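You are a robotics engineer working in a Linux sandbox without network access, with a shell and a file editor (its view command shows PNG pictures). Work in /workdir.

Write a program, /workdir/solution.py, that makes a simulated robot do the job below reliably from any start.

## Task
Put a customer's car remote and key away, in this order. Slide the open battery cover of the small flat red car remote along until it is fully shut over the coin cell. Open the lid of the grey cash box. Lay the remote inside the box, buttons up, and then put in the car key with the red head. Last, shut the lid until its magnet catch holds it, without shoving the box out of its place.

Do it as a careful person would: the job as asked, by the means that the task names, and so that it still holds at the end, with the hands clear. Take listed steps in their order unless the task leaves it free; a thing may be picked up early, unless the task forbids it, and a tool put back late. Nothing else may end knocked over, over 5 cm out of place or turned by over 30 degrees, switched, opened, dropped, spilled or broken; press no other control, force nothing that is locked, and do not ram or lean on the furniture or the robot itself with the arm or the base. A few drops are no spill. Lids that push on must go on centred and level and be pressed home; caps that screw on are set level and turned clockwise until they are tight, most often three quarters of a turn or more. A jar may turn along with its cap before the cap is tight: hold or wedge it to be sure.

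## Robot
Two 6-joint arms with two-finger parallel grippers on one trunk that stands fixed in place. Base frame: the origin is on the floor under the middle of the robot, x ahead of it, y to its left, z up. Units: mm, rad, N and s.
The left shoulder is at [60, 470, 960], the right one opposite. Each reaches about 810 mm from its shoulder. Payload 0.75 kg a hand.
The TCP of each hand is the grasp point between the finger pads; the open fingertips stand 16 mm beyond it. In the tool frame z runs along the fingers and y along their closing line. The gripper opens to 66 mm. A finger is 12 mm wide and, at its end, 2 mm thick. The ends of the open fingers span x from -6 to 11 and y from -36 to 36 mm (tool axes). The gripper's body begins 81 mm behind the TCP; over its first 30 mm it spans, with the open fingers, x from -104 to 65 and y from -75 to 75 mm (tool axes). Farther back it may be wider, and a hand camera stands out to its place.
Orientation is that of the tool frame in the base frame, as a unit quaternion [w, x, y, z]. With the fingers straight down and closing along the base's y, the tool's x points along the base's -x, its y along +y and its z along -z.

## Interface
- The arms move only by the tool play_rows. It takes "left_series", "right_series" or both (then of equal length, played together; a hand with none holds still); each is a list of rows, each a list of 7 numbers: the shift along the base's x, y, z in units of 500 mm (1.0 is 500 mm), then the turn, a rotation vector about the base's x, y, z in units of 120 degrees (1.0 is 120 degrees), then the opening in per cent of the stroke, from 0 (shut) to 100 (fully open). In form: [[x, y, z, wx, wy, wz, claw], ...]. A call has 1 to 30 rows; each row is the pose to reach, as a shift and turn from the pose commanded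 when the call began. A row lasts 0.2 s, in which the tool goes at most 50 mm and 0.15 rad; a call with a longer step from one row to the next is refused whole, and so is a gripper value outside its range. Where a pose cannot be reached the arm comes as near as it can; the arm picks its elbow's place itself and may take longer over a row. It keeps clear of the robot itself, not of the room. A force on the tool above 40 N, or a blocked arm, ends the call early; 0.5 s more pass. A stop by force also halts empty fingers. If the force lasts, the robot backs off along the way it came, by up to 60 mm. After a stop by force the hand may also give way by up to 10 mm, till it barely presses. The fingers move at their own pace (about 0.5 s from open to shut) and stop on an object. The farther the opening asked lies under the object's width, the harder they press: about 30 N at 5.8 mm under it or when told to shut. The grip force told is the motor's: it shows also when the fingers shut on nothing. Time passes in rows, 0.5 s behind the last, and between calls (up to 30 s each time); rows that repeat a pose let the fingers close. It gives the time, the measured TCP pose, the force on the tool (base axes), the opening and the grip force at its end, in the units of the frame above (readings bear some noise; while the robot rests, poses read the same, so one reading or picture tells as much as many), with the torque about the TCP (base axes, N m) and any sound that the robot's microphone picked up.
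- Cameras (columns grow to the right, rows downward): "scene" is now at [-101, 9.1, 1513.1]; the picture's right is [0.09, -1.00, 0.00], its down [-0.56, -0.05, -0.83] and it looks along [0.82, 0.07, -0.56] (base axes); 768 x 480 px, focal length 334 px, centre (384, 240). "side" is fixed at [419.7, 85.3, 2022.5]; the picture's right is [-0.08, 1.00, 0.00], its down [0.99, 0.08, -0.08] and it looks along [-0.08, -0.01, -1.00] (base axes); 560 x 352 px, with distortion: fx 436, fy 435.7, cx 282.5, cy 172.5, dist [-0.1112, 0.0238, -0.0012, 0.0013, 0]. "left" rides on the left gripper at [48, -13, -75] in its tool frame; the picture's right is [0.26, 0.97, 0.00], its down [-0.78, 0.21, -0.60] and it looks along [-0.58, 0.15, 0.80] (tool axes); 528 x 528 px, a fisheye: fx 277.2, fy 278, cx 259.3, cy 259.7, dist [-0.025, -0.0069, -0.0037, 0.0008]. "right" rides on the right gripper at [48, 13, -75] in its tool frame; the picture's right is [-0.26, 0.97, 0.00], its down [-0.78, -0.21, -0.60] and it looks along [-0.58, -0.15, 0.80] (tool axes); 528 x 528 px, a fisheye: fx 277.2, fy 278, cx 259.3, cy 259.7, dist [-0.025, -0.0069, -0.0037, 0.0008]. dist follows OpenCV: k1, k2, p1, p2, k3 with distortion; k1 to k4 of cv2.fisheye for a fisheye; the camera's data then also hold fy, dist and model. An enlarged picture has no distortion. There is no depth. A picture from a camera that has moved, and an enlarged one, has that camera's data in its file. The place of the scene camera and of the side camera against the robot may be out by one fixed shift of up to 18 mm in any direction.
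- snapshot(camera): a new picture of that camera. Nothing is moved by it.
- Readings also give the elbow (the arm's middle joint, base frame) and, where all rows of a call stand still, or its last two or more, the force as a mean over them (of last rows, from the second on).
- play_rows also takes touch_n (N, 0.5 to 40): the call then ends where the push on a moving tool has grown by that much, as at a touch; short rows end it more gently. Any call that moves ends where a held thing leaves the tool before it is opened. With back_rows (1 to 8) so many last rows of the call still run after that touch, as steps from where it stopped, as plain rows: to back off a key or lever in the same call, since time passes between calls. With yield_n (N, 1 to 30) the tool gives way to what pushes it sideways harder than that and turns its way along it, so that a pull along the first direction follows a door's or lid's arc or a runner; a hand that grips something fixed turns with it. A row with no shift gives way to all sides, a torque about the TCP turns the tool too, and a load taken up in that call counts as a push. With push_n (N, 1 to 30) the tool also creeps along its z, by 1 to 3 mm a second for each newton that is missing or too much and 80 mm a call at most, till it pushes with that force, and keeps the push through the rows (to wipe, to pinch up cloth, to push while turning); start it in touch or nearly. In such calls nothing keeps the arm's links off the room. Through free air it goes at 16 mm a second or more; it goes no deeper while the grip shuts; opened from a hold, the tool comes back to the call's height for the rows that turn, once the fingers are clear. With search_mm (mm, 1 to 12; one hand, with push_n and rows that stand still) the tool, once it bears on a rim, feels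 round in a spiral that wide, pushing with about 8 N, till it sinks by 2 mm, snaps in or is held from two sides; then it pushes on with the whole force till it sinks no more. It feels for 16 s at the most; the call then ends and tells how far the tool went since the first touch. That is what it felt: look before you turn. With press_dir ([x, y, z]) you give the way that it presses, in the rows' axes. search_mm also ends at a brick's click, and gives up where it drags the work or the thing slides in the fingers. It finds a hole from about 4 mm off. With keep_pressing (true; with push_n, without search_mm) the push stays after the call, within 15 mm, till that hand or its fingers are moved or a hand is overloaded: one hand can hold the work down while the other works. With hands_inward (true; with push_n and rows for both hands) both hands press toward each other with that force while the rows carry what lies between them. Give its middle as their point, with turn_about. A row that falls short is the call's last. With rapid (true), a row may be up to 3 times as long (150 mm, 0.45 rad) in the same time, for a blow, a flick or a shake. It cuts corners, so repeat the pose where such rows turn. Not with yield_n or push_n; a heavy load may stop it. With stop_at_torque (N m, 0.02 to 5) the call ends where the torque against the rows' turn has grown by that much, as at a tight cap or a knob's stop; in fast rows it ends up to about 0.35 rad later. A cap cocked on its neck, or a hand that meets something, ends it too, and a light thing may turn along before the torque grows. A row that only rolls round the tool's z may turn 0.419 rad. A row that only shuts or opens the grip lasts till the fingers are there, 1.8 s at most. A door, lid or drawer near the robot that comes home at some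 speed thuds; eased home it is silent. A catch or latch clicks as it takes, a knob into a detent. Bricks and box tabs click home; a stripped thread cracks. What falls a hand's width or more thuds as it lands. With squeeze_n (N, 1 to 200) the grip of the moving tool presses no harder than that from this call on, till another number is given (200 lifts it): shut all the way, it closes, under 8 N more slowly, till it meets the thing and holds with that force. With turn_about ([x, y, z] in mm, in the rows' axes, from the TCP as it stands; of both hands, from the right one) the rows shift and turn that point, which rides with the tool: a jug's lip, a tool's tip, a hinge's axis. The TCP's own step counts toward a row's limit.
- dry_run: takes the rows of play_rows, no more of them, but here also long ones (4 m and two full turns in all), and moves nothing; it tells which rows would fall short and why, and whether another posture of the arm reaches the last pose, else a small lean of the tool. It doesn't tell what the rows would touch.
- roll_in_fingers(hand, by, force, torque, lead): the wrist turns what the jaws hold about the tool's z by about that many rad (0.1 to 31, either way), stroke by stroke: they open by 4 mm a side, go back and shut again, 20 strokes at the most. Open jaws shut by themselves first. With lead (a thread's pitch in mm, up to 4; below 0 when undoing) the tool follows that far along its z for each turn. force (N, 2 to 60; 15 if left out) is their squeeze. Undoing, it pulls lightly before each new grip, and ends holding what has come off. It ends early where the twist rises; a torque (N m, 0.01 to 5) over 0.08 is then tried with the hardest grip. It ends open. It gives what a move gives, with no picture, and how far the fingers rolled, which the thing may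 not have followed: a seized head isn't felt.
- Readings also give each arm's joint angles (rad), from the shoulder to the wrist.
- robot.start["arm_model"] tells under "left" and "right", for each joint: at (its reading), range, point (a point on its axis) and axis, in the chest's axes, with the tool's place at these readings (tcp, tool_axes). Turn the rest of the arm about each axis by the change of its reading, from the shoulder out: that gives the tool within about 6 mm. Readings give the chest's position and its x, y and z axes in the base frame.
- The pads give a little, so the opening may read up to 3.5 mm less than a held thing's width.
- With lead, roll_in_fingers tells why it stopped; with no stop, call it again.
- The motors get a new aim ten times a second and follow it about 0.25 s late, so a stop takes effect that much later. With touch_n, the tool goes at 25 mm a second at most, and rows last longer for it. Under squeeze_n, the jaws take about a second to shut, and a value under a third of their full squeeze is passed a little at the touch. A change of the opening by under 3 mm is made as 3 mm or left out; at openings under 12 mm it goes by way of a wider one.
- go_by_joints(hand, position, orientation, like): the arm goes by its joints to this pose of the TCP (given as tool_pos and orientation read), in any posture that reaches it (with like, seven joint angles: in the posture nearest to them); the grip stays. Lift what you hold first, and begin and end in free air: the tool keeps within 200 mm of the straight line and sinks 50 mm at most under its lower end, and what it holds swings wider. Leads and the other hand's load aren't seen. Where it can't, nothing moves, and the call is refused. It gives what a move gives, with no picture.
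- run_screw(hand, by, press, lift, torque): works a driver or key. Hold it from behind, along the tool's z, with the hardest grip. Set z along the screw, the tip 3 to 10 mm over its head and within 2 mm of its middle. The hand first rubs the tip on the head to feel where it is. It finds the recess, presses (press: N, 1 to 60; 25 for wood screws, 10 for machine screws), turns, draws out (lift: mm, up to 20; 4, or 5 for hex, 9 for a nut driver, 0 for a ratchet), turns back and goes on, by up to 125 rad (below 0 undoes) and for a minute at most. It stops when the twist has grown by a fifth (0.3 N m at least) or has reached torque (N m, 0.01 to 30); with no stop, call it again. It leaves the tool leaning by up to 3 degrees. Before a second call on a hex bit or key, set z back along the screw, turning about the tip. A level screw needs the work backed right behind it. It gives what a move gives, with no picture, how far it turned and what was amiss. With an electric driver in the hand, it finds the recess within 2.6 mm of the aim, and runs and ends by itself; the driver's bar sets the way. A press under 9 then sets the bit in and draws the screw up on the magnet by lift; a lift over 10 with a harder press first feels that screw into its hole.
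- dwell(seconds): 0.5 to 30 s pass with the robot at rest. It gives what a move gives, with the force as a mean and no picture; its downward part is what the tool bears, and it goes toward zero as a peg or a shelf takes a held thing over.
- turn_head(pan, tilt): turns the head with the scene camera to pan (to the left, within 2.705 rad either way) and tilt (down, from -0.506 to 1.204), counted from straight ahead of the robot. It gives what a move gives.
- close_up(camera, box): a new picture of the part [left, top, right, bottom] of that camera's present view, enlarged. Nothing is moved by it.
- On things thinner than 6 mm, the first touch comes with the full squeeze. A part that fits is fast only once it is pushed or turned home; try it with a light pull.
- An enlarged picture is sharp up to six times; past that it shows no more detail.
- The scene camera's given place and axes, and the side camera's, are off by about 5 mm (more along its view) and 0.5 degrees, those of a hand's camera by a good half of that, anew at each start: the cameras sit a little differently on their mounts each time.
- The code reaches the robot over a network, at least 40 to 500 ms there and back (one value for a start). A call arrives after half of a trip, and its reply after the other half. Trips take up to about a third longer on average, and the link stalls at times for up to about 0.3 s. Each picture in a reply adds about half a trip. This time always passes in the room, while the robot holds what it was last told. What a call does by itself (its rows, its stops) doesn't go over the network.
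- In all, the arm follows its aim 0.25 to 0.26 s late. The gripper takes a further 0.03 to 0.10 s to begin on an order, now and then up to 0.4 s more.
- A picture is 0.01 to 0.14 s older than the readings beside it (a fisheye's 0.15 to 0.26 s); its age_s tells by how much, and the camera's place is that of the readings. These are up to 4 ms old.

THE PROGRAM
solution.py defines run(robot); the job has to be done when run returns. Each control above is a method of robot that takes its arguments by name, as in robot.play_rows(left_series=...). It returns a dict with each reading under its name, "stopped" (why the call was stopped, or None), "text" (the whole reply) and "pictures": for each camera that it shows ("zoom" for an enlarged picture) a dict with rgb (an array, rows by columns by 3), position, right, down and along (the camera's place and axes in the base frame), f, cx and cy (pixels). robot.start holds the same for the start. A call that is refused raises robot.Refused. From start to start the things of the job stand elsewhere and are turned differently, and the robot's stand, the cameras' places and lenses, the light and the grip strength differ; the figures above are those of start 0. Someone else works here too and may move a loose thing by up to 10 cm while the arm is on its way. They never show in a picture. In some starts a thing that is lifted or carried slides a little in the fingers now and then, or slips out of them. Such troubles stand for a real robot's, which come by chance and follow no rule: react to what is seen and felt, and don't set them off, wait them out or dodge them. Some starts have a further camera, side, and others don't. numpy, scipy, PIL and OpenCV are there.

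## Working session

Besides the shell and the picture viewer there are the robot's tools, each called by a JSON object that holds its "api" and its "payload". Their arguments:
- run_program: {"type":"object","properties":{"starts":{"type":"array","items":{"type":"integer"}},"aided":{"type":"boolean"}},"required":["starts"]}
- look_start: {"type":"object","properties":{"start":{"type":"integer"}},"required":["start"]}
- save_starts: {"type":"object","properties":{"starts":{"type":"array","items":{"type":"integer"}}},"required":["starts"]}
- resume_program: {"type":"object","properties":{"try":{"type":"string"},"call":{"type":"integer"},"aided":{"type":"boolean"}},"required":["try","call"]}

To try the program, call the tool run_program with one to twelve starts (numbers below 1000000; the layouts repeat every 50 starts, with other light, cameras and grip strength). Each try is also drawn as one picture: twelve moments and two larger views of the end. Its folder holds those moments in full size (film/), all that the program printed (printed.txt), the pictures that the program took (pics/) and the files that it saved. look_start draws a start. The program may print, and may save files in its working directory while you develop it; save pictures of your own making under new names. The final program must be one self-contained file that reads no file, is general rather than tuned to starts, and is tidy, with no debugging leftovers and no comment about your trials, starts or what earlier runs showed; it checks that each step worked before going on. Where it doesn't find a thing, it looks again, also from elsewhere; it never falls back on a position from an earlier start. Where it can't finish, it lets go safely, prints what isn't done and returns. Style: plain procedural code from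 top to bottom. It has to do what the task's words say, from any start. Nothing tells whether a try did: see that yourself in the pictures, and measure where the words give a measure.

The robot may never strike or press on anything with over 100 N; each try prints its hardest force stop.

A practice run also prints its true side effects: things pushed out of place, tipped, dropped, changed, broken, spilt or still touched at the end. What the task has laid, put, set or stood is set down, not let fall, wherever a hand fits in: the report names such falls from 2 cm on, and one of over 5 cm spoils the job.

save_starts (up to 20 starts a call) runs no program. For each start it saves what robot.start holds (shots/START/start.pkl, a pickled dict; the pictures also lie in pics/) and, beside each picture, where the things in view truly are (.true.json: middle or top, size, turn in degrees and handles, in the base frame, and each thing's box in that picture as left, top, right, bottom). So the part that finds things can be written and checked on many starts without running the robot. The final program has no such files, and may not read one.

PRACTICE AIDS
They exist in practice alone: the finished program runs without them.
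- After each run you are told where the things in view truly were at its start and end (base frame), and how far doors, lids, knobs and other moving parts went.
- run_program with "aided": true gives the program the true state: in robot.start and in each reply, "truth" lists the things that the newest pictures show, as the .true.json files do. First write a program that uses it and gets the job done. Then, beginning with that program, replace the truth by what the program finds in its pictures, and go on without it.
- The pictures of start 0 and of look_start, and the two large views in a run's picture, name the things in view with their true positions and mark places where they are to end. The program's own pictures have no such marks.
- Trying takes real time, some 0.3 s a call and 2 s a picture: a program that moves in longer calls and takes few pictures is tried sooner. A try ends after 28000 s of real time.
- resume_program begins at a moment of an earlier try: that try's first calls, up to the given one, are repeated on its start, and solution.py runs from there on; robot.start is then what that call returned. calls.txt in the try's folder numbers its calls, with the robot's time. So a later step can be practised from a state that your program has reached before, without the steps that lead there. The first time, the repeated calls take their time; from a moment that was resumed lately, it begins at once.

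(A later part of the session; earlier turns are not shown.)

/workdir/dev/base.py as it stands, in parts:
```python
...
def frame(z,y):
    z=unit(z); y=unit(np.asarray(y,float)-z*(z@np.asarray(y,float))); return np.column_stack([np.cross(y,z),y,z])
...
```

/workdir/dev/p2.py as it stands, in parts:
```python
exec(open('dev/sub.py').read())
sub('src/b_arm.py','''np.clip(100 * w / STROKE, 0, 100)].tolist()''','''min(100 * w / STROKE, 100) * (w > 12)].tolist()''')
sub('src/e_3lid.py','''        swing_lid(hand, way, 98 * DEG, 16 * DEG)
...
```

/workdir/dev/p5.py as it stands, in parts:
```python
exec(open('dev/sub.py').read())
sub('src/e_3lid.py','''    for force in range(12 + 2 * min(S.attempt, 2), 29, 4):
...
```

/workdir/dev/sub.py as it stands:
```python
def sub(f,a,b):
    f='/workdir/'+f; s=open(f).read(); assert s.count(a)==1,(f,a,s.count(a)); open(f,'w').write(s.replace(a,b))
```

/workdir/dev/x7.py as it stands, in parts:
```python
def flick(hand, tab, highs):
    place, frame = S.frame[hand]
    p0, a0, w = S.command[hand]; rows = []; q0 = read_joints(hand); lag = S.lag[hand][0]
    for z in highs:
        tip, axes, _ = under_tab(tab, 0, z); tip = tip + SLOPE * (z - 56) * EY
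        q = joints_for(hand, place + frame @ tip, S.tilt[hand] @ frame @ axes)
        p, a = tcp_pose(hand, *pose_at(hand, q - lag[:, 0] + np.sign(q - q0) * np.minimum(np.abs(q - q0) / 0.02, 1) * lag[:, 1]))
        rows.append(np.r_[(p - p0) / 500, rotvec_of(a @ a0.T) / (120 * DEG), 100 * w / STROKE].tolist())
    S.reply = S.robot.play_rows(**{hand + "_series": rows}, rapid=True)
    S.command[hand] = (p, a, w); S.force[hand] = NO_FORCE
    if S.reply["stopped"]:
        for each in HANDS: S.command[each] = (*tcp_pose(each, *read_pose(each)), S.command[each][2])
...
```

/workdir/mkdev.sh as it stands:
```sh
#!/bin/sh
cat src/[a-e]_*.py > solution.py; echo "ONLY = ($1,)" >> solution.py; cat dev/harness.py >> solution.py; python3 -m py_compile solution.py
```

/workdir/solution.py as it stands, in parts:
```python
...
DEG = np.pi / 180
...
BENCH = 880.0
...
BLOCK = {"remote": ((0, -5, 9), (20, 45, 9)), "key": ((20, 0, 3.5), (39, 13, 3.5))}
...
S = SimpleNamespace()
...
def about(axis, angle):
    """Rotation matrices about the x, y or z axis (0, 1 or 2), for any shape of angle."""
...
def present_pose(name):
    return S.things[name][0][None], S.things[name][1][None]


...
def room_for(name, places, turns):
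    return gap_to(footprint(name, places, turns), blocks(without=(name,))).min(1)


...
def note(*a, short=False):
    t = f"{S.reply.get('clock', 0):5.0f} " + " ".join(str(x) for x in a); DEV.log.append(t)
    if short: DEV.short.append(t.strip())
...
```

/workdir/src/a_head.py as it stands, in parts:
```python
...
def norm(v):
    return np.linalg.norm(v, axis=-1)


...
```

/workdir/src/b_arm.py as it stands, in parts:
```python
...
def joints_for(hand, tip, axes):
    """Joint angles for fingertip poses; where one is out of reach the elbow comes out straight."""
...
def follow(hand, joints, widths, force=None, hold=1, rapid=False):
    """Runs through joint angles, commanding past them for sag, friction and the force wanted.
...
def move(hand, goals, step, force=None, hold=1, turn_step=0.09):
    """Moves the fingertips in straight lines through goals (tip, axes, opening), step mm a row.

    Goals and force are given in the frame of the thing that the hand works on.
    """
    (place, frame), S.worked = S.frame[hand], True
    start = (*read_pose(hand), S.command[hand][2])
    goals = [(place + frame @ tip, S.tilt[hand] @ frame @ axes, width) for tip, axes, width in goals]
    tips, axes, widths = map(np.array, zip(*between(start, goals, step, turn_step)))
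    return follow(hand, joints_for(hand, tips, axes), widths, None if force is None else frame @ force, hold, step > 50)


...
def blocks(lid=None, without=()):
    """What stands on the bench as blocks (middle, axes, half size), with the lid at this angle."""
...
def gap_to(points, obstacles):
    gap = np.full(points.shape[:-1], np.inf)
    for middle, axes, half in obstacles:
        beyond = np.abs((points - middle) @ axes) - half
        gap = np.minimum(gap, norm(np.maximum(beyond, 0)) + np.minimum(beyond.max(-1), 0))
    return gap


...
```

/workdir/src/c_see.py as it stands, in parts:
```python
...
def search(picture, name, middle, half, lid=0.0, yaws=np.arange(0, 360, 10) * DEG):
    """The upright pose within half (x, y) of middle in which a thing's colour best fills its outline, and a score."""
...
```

{"api": "run_program", "payload": {"starts": [104,100,130,79,149], "aided": true}}

```text
start 104: the program ran to its end; ended at 337 s after 167 calls; force stops 0; side effects: none; picture: runs/068_start104/film.png
truly, at the start (base frame, mm): red car remote battery cover middle [399.0, -168.0, 894.0], slid to 24.0 (shut 0.0, open 24.0); cash box lid middle [412.0, 14.0, 956.0], turned to -0.0 degrees (shut 0.0, open 105.0); red car remote middle [398.0, -169.0, 886.0], turned 153.0 degrees; cash box top [413.0, 16.0, 884.0], turned -20.0 degrees; car key middle [501.0, 225.0, 883.0], turned 71.0 degrees; blister pack middle [450.0, 469.0, 884.0], turned -87.0 degrees; blister pack middle [451.0, 559.0, 884.0], turned -91.0 degrees; blister pack middle [451.0, 379.0, 884.0], turned -88.0 degrees; access card middle [497.0, -422.0, 883.0], turned -91.0 degrees; access card middle [497.0, -318.0, 883.0], turned -91.0 degrees; card tray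 middle [530.0, -370.0, 886.0], turned -90.0 degrees; access card middle [563.0, -422.0, 883.0], turned -89.0 degrees; battery pack middle [520.0, -670.0, 906.0], turned -82.0 degrees; coin cell middle [388.0, -189.0, 890.0], turned 153.0 degrees; access card middle [563.0, -318.0, 883.0], turned -90.0 degrees; red car remote lock button middle [418.0, -152.0, 896.0], slid to -0.0 (shut 0.0, open 2.0)
truly, at the end (base frame, mm): red car remote battery cover middle [444.0, -23.0, 898.0], slid to 0.0 (shut 0.0, open 24.0); cash box lid middle [412.0, 12.0, 956.0], turned to -0.0 degrees (shut 0.0, open 105.0); red car remote middle [451.0, -2.0, 890.0], turned 161.0 degrees; cash box top [413.0, 14.0, 884.0], turned -20.0 degrees; car key middle [363.0, 39.0, 887.0], turned -160.0 degrees; blister pack middle [450.0, 469.0, 884.0], turned -87.0 degrees; blister pack middle [451.0, 559.0, 884.0], turned -91.0 degrees; blister pack middle [451.0, 379.0, 884.0], turned -88.0 degrees; access card middle [497.0, -422.0, 883.0], turned -91.0 degrees; access card middle [497.0, -318.0, 883.0], turned -91.0 degrees; card tray middle [530.0, -370.0, 886.0], turned -90.0 degrees; access card middle [563.0, -422.0, 883.0], turned -89.0 degrees; battery pack middle [520.0, -670.0, 906.0], turned -82.0 degrees; access card middle [563.0, -318.0, 883.0], turned -90.0 degrees
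truly, parts that move: red car remote battery cover slides from 0 (shut) to 24 (open) mm: 24 at the start, -0 to 24 on the way, 0 at the end; cash box lid turns from 0 (shut) to 105 (open) degrees: -0 at the start, -0 to 105 on the way, -0 at the end; red car remote lock button slides from 0 (shut) to 2 (open) mm: -0 at the start, -0 to -0 on the way, -0 at the end; red car remote unlock button slides from 0 (shut) to 2 (open) mm: -0 at the start, -0 to -0 on the way, -0 at the end; electronics bench cards drawer slides from 0 (shut) to 330 (open) mm: 0 at the start, 0 to 0 on the way, 0 at the end; label printer print button slides from 0 (shut) to 2 (open) mm: -0 at the start, -0 to -0 on the way, -0 at the end; heat sealer arm turns from 0 (shut) to 28 (open) degrees: -0 at the start, -0 to -0 on the way, -0 at the end; label printer lid turns from 0 (shut) to 100 (open) degrees: -0 at the start, -0 to -0 on the way, -0 at the end
33 cover 24.4 24.0; 44 cover 4.2 3.9; 54 HEARD thud; 60 cover 0.4 0.0; 62 == shut-bat True [413 16 -20]; 96 hold_box l True 0 lid -0.0; 114 break_catch r True 1 lid 19.2; 126 ajar 21 lid 21.4; 162 == open-box True [421 26 -22]; 201 carry remote r c1 True; 201 == layi-rem True [421 26 -22]; 249 carry key l c1 True; 249 == putt-key True [419 29 -22]; 286 HEARD click; 301 == shut-box True [410 25 -22]; 336 move_box off [-0.4 -2.2] -0.0; 336 == leav-box True [413 14 -20]

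start 100: the program ran to its end; ended at 410 s after 207 calls; force stops 0; side effects: none; picture: runs/068_start100/film.png
truly, at the start (base frame, mm): red car remote battery cover middle [390.0, -64.0, 894.0], slid to 24.0 (shut 0.0, open 24.0); cash box lid middle [503.0, 106.0, 956.0], turned to -0.0 degrees (shut 0.0, open 105.0); red car remote middle [389.0, -65.0, 886.0], turned 150.0 degrees; cash box top [503.0, 108.0, 884.0], turned 5.0 degrees; car key middle [543.0, 272.0, 883.0], turned 143.0 degrees; blister pack middle [501.0, 479.0, 884.0], turned -88.0 degrees; blister pack middle [500.0, 569.0, 884.0], turned -87.0 degrees; blister pack middle [501.0, 659.0, 884.0], turned -91.0 degrees; battery pack middle [570.0, -570.0, 906.0], turned -82.0 degrees; access card middle [547.0, -322.0, 883.0], turned -91.0 degrees; battery pack middle [560.0, -680.0, 906.0], turned -95.0 degrees; card tray middle [580.0, -270.0, 886.0], turned -90.0 degrees; access card middle [613.0, -322.0, 883.0], turned -89.0 degrees; access card middle [547.0, -218.0, 883.0], turned -91.0 degrees
truly, at the end (base frame, mm): cash box lid middle [503.0, 98.0, 956.0], turned to -0.0 degrees (shut 0.0, open 105.0); red car remote middle [540.0, 122.0, 890.0], turned -75.0 degrees; cash box top [502.0, 100.0, 884.0], turned 3.0 degrees; car key middle [439.0, 80.0, 887.0], turned 163.0 degrees; blister pack middle [501.0, 479.0, 884.0], turned -88.0 degrees; blister pack middle [500.0, 569.0, 884.0], turned -87.0 degrees; blister pack middle [501.0, 659.0, 884.0], turned -91.0 degrees; battery pack middle [570.0, -570.0, 906.0], turned -82.0 degrees; access card middle [547.0, -322.0, 883.0], turned -91.0 degrees; battery pack middle [560.0, -680.0,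 906.0], turned -95.0 degrees
truly, parts that move: red car remote battery cover slides from 0 (shut) to 24 (open) mm: 24 at the start, -0 to 24 on the way, 0 at the end; cash box lid turns from 0 (shut) to 105 (open) degrees: -0 at the start, -0 to 105 on the way, -0 at the end; red car remote unlock button slides from 0 (shut) to 2 (open) mm: -0 at the start, -0 to -0 on the way, -0 at the end; red car remote lock button slides from 0 (shut) to 2 (open) mm: -0 at the start, -0 to -0 on the way, -0 at the end; label printer print button slides from 0 (shut) to 2 (open) mm: -0 at the start, -0 to -0 on the way, -0 at the end; electronics bench cards drawer slides from 0 (shut) to 330 (open) mm: 0 at the start, 0 to 0 on the way, 0 at the end; label printer lid turns from 0 (shut) to 100 (open) degrees: -0 at the start, -0 to -0 on the way, -0 at the end; heat sealer arm turns from 0 (shut) to 28 (open) degrees: -0 at the start, -0 to -0 on the way, -0 at the end
32 cover 24.3 24.0; 42 cover 4.1 4.0; 54 HEARD thud; 60 cover -0.2 0.0; 62 == shut-bat True [503 108 5]; 104 carry remote r c3 True; 142 carry key l c1 True; 167 hold_box l True 0 lid -0.0; 182 break_catch r True 1 lid 17.8; 194 ajar 20 lid 20.3; 228 == open-box True [513 118 6]; 265 carry remote l c3 True; 265 == layi-rem True [513 118 6]; 320 carry key l c2 True; 320 == putt-key True [513 118 6]; 356 HEARD click; 374 == shut-box True [514 113 8]; 410 move_box off [ 0.2 -8. ] -1.6; 410 == leav-box True [502 100 3]

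start 130: the program ran to its end; ended at 379 s after 170 calls; force stops 0; side effects: none; picture: runs/068_start130/film.png
truly, at the start (base frame, mm): red car remote battery cover middle [499.0, -125.0, 894.0], slid to 24.0 (shut 0.0, open 24.0); cash box lid middle [505.0, 29.0, 956.0], turned to -0.0 degrees (shut 0.0, open 105.0); red car remote middle [501.0, -125.0, 886.0], turned -90.0 degrees; car key middle [527.0, 308.0, 883.0], turned 26.0 degrees; blister pack middle [500.0, 519.0, 884.0], turned -87.0 degrees; blister pack middle [501.0, 429.0, 884.0], turned -88.0 degrees; blister pack middle [501.0, 609.0, 884.0], turned -91.0 degrees; access card middle [547.0, -372.0, 883.0], turned -91.0 degrees; battery pack middle [570.0, -620.0, 906.0], turned -82.0 degrees; card tray middle [580.0, -320.0, 886.0], turned -90.0 degrees; access card middle [547.0, -268.0, 883.0], turned -91.0 degrees; access card middle [613.0, -372.0, 883.0], turned -89.0 degrees; battery pack middle [560.0, -730.0, 906.0], turned -95.0 degrees
truly, at the end (base frame, mm): red car remote battery cover middle [486.0, 48.0, 898.0], slid to 0.0 (shut 0.0, open 24.0); cash box lid middle [506.0, 29.0, 956.0], turned to -0.0 degrees (shut 0.0, open 105.0); red car remote middle [465.0, 39.0, 890.0], turned -68.0 degrees; cash box top [507.0, 27.0, 884.0], turned -169.0 degrees; car key middle [573.0, 28.0, 887.0], turned -10.0 degrees; blister pack middle [501.0, 429.0, 884.0], turned -88.0 degrees; blister pack middle [500.0, 519.0, 884.0], turned -87.0 degrees; blister pack middle [501.0, 609.0, 884.0], turned -91.0 degrees; access card middle [547.0, -372.0, 883.0], turned -91.0 degrees; battery pack middle [570.0, -620.0, 906.0], turned -82.0 degrees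; card tray middle [580.0, -320.0, 886.0], turned -90.0 degrees; access card middle [547.0, -268.0, 883.0], turned -91.0 degrees; access card middle [613.0, -372.0, 883.0], turned -89.0 degrees
truly, parts that move: red car remote battery cover slides from 0 (shut) to 24 (open) mm: 24 at the start, -0 to 24 on the way, 0 at the end; cash box lid turns from 0 (shut) to 105 (open) degrees: -0 at the start, -0 to 105 on the way, -0 at the end; red car remote lock button slides from 0 (shut) to 2 (open) mm: -0 at the start, -0 to -0 on the way, -0 at the end; red car remote unlock button slides from 0 (shut) to 2 (open) mm: -0 at the start, -0 to -0 on the way, -0 at the end; label printer print button slides from 0 (shut) to 2 (open) mm: -0 at the start, -0 to -0 on the way, -0 at the end; electronics bench cards drawer slides from 0 (shut) to 330 (open) mm: 0 at the start, 0 to 0 on the way, 0 at the end; label printer lid turns from 0 (shut) to 100 (open) degrees: -0 at the start, -0 to -0 on the way, -0 at the end; heat sealer arm turns from 0 (shut) to 28 (open) degrees: -0 at the start, -0 to -0 on the way, -0 at the end
33 cover 24.3 24.0; 45 cover 4.3 4.3; 60 HEARD thud; 66 cover -0.4 0.0; 69 == shut-bat True [505 27 -168]; 126 carry remote r c5 True; 156 hold_box r True 0 lid -0.0; 174 break_catch l True 1 lid 19.5; 187 ajar 21 lid 21.5; 224 == open-box True [511 18 -168]; 275 carry remote r c3 True; 275 == layi-rem True [508 18 -167]; 324 carry key l c3 True; 324 == putt-key True [508 20 -167]; 358 HEARD click; 377 == shut-box True [507 27 -169]; 377 == leav-box True [507 27 -169]

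start 79: the program ran to its end; ended at 443 s after 232 calls; force stops 0; side effects: none; picture: runs/068_start79/film.png
truly, at the start (base frame, mm): red car remote battery cover middle [321.0, -12.0, 894.0], slid to 24.0 (shut 0.0, open 24.0); cash box lid middle [489.0, 36.0, 956.0], turned to -0.0 degrees (shut 0.0, open 105.0); red car remote middle [321.0, -13.0, 886.0], turned -171.0 degrees; car key middle [422.0, 322.0, 883.0], turned -58.0 degrees; blister pack middle [451.0, 429.0, 884.0], turned -88.0 degrees; blister pack middle [450.0, 519.0, 884.0], turned -87.0 degrees; blister pack middle [451.0, 609.0, 884.0], turned -91.0 degrees; access card middle [497.0, -372.0, 883.0], turned -91.0 degrees; battery pack middle [520.0, -620.0, 906.0], turned -82.0 degrees; card tray middle [530.0, -320.0, 886.0], turned -90.0 degrees; access card middle [563.0, -372.0, 883.0], turned -89.0 degrees; access card middle [497.0, -268.0, 883.0], turned -91.0 degrees; battery pack middle [510.0, -730.0, 906.0], turned -95.0 degrees; access card middle [563.0, -268.0, 883.0], turned -90.0 degrees
truly, at the end (base frame, mm): cash box lid middle [487.0, 32.0, 956.0], turned to -0.0 degrees (shut 0.0, open 105.0); red car remote middle [478.0, 70.0, 890.0], turned -124.0 degrees; car key middle [479.0, -20.0, 887.0], turned -86.0 degrees; blister pack middle [451.0, 429.0, 884.0], turned -88.0 degrees; blister pack middle [450.0, 519.0, 884.0], turned -87.0 degrees; blister pack middle [451.0, 609.0, 884.0], turned -91.0 degrees; access card middle [497.0, -372.0, 883.0], turned -91.0 degrees; battery pack middle [520.0, -620.0, 906.0], turned -82.0 degrees; card tray middle [530.0, -320.0, 886.0], turned -90.0 degrees; access card middle [497.0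, -268.0, 883.0], turned -91.0 degrees; access card middle [563.0, -372.0, 883.0], turned -89.0 degrees; battery pack middle [510.0, -730.0, 906.0], turned -95.0 degrees; access card middle [563.0, -268.0, 883.0], turned -90.0 degrees
truly, parts that move: red car remote battery cover slides from 0 (shut) to 24 (open) mm: 24 at the start, -0 to 24 on the way, 0 at the end; cash box lid turns from 0 (shut) to 105 (open) degrees: -0 at the start, -0 to 105 on the way, -0 at the end; red car remote lock button slides from 0 (shut) to 2 (open) mm: -0 at the start, -0 to -0 on the way, -0 at the end; red car remote unlock button slides from 0 (shut) to 2 (open) mm: -0 at the start, -0 to -0 on the way, -0 at the end; label printer print button slides from 0 (shut) to 2 (open) mm: -0 at the start, -0 to -0 on the way, -0 at the end; electronics bench cards drawer slides from 0 (shut) to 330 (open) mm: 0 at the start, 0 to 0 on the way, 0 at the end; label printer lid turns from 0 (shut) to 100 (open) degrees: -0 at the start, -0 to -0 on the way, -0 at the end; heat sealer arm turns from 0 (shut) to 28 (open) degrees: -0 at the start, -0 to -0 on the way, -0 at the end
33 cover 24.5 24.0; 44 cover 4.0 3.9; 54 HEARD thud; 60 cover -0.1 0.0; 62 == shut-bat True [487 36 95]; 106 carry remote l c4 True; 147 move_box off [-10.   -8.8] 0.2; 181 move_box off [6.  4.7] -0.3; 200 hold_box r True 0 lid -0.0; 223 break_catch l True 2 lid 18.4; 237 ajar 19 lid 21.1; 267 == open-box True [445 43 118]; 306 carry remote l c1 True; 306 == layi-rem True [446 42 117]; 344 carry key l c1 True; 344 == putt-key True [445 42 117]; 376 HEARD click; 387 == shut-box True [457 65 114]; 414 move_box off [10.3  5.2] 0.8; 414 == leav-box False [498 41 96]; 442 move_box off [-2.5 -4.7] 0.0; 442 == leav-box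 True [485 31 95]

start 149: the program ran to its end; ended at 406 s after 181 calls; force stops 0; side effects: none; picture: runs/068_start149/film.png
truly, at the start (base frame, mm): red car remote battery cover middle [386.0, -36.0, 894.0], slid to 24.0 (shut 0.0, open 24.0); cash box lid middle [496.0, 168.0, 956.0], turned to -0.0 degrees (shut 0.0, open 105.0); red car remote middle [385.0, -36.0, 886.0], turned 95.0 degrees; car key middle [464.0, 370.0, 883.0], turned 143.0 degrees; battery pack middle [520.0, -570.0, 906.0], turned -82.0 degrees; access card middle [497.0, -322.0, 883.0], turned -91.0 degrees; cash box middle [494.0, 168.0, 906.0], turned 88.0 degrees; battery pack middle [510.0, -680.0, 906.0], turned -95.0 degrees; red car remote unlock button middle [408.0, -25.0, 896.0], slid to -0.0 (shut 0.0, open 2.0); coin cell middle [363.0, -38.0, 890.0], turned 95.0 degrees; access card middle [563.0, -322.0, 883.0], turned -89.0 degrees; card tray middle [530.0, -270.0, 886.0], turned -90.0 degrees; red car remote lock button middle [410.0, -44.0, 896.0], slid to -0.0 (shut 0.0, open 2.0); access card middle [497.0, -218.0, 883.0], turned -91.0 degrees
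truly, at the end (base frame, mm): red car remote battery cover middle [518.0, 183.0, 898.0], slid to 0.0 (shut 0.0, open 24.0); cash box lid middle [494.0, 164.0, 956.0], turned to -0.0 degrees (shut 0.0, open 105.0); red car remote middle [521.0, 161.0, 890.0], turned 9.0 degrees; car key middle [485.0, 226.0, 887.0], turned 9.0 degrees; blister pack middle [451.0, 479.0, 884.0], turned -88.0 degrees; blister pack middle [450.0, 569.0, 884.0], turned -87.0 degrees; blister pack middle [451.0, 659.0, 884.0], turned -91.0 degrees; battery pack middle [520.0, -570.0, 906.0], turned -82.0 degrees; access card middle [497.0, -322.0, 883.0], turned -91.0 degrees; battery pack middle [510.0, -680.0, 906.0], turned -95.0 degrees; access card middle [563.0, -322.0, 883.0], turned -89.0 degrees; card tray middle [530.0, -270.0, 886.0], turned -90.0 degrees; access card middle [497.0, -218.0, 883.0], turned -91.0 degrees
truly, parts that move: red car remote battery cover slides from 0 (shut) to 24 (open) mm: 24 at the start, -0 to 24 on the way, 0 at the end; cash box lid turns from 0 (shut) to 105 (open) degrees: -0 at the start, -0 to 105 on the way, -0 at the end; red car remote unlock button slides from 0 (shut) to 2 (open) mm: -0 at the start, -0 to -0 on the way, -0 at the end; red car remote lock button slides from 0 (shut) to 2 (open) mm: -0 at the start, -0 to -0 on the way, -0 at the end; label printer print button slides from 0 (shut) to 2 (open) mm: -0 at the start, -0 to -0 on the way, -0 at the end; label printer lid turns from 0 (shut) to 100 (open) degrees: -0 at the start, -0 to -0 on the way, -0 at the end; electronics bench cards drawer slides from 0 (shut) to 330 (open) mm: 0 at the start, 0 to 0 on the way, 0 at the end; heat sealer arm turns from 0 (shut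) to 28 (open) degrees: -0 at the start, -0 to -0 on the way, -0 at the end
37 cover 24.4 24.0; 49 cover 4.4 3.9; 66 HEARD thud; 74 cover 0.5 0.0; 77 == shut-bat True [494 168 88]; 120 move_box off [-4.9  1. ] -2.1; 147 hold_box r True 0 lid -0.0; 170 break_catch l True 1 lid 18.0; 184 ajar 19 lid 19.1; 224 == open-box True [449 169 98]; 277 carry remote l c6 True; 277 == layi-rem True [453 166 97]; 324 carry key l c0 True; 324 == putt-key True [453 167 97]; 356 HEARD click; 371 == shut-box True [459 167 95]; 405 move_box off [-1.7 -4. ] 0.2; 405 == leav-box True [492 164 88]
```

```bash
cd /workdir; ls runs | tail -6; cat src/[a-e]_*.py > solution.py; python3 -m py_compile solution.py && wc solution.py; python3 -m pyflakes solution.py 2>&1 | head; grep -n "truth\|open(\|pickle\|DEV" solution.py; awk 'length>135' solution.py | wc -l; md5sum solution.py; grep -n "def hold_box" -A24 solution.py
```

```text
067_start99
068_start100
068_start104
068_start130
068_start149
068_start79
 1595 11000 78431 solution.py
python3.13: No module named pyflakes
2
3e273fc778cdd69f51a31f894cc0defe  solution.py
1371:def hold_box(hand, hold):
1372-    """Slides a fingertip down the lid's wall till it catches in the seam, and presses on the rim there.
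1373-
1374-    False, with the hand drawn back, if it won't catch.
1375-    """
1376-    def pose(out, z):
1377-        return hold.point + out * hold.out + z * UP, hold.axes, 0
1378-
1379-    move(hand, [pose(12, 95)], 12)
1380-    for deeper in (0, 2):
1381-        move(hand, [pose(10, 72)], 12)
1382-        sight(hand, "box")
1383-        deeper += norm(meet_wall(hand, pose(-1 - deeper, 67), -hold.out, -hold.out))
1384-        move(hand, [pose(-4 - deeper, 45)], 2, -2 * hold.out)
1385-        tip = in_frame(hand)[0]
1386-        move(hand, [(tip - 2 * hold.out, hold.axes, 0)], 0.4, -7 * hold.out - HOLD_FORCE * UP)
1387-        if in_frame(hand)[0][2] > tip[2] - 10:
1388-            return True
1389-        shift(hand, 14 * hold.out + 10 * UP, 5)
1390-    move(hand, [pose(30, 80)], 8, NO_FORCE)
1391-    return False
1392-
1393-
1394-def break_catch(hand, tab, held):
1395-    """Flicks the tab up with a fingertip, so that the magnet lets go before the box can tip, and holds the lid ajar.
```

```bash
cd /workdir; cat > dev/jumps.py <<'EOF'
import re,glob,numpy as np
def v(s):
    try: return np.array(eval(s),float)
    except Exception: return None
n=0; starts=set()
for f in sorted(glob.glob('runs/0[4-9]*/log.txt')):
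    L=open(f).read().split('\n'); prev=None; acts=[]; n+=1; starts.add(f.split('start')[1].split('/')[0])
    for l in L:
        m=re.search(r'piv (\[.*?\]|None) cov \S+ rem (\[.*?\]|None) key (\[.*?\]|None)',l)
        if m and 'survey' in l:
            cur=[v(x) if x!='None' else None for x in m.groups()]
            if prev:
                for name,a,b in zip(('box','remote','key'),prev,cur):
                    if a is None or b is None: continue
                    d=np.linalg.norm((a-b)[:2])
                    touched=any(f' {name} ' in x and ('sight' in x or 'carry' in x or 'drag' in x) for x in acts)
                    if d>15 and not touched and b[2]<886.5 or d>25 and not touched and name=='box': print(f.split('/')[1],name,round(d),l[:22],a,b)
            prev=cur; acts=[]
        else:
            acts.append(l)
            m=re.search(r'sight#\d+ (\w+) ok .*? d \[(.*?)\]',l)
            if m and m[1]!='box':
                d=np.array(m[2].split(),float)
                if 42<np.linalg.norm(d[:2])<120: print('   sight',f.split('/')[1],l[:70])
print(n,len(starts))
EOF
python3 dev/jumps.py | tail -50
```

```text
   sight 053_start71    72 sight#14 remote ok q0.82 lid0 d [26.4 44.1 -4.2] tilt [-1.   7.3
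   sight 053_start71    75 sight#16 remote ok q0.79 lid0 d [28.2 44.2 -3.7] tilt [-1.3  7.4
   sight 053_start71    89 sight#17 remote ok q0.80 lid0 d [19.  38.7 -3.6] tilt [-1.2  7.8
063_start100 box 31   297 survey#40 @162 { [505. 202. 934.] [503. 171. 934.]
90 64
```

```bash
cd /workdir; cat > /tmp/e2.py <<'EOF'
exec(open('dev/sub.py').read())
sub('src/b_arm.py', '''    (place, frame), S.worked = S.frame[hand], True
''', '''    place, frame = S.frame[hand]
''')
sub('src/b_arm.py', '''    return follow(hand, joints_for(hand, tips, axes), widths, None if force''', '''    S.box_touched |= gap_to(tips, blocks(without=BLOCK)[1:]).min() < 30
    return follow(hand, joints_for(hand, tips, axes), widths, None if force''')
EOF
python3 /tmp/e2.py; sed -i 's/S\.worked/S.box_touched/g' src/*.py; grep -n "box_touched" src/*.py | cut -c1-150
cat > dev/nudge.py <<'EOF'

NUDGE = SimpleNamespace(rng=None, done=set())
_sv = survey
def survey(names):
    import inspect
    _sv(names)
    who = inspect.stack()[1].function
    target = {'shut_cover': 'remote', 'open_lid': 'box', 'stow': names[-1]}.get(who)
    if target and (who, target) not in NUDGE.done:
        NUDGE.done.add((who, target))
        NUDGE.rng = NUDGE.rng or np.random.default_rng(int(abs(S.things['box'][0][1]) * 10))
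        p, a = S.things[target]
        if p[2] > BENCH + 1: return
        for _ in range(200):
            d = NUDGE.rng.uniform(35, 100) * about(2, NUDGE.rng.uniform(0, 6.28))[:, 0]; r = about(2, NUDGE.rng.uniform(-15, 15) * DEG)
            S.things[target] = (p + d, r @ a)
            if all(room_for(n, *present_pose(n))[0] > 5 for n in BLOCK if n in S.things) and (p + d)[0] > S.front + (110 if target == 'box' else 30) and (p + d)[0] < 570: break
        else:
            S.things[target] = (p, a); return
        if target == 'box': S.box_home = (S.box_home[0] + d, r @ S.box_home[1])
        note('NUDGE', target, d[:2], short=True)
EOF
sh mkdev.sh 0,1,2,3,4,5; cat dev/nudge.py >> solution.py; python3 -m py_compile solution.py
```

```text
src/b_arm.py:148:    S.box_touched |= gap_to(tips, blocks(without=BLOCK)[1:]).min() < 30
src/d_find.py:33:    if S.box_home and not S.box_touched and norm(pose[0] - old_place) > 25:
src/d_find.py:94:            S.box_touched = False
src/e_5job.py:5:    S.head_shift, S.box_home, S.box_touched = np.zeros(3), None, False
```

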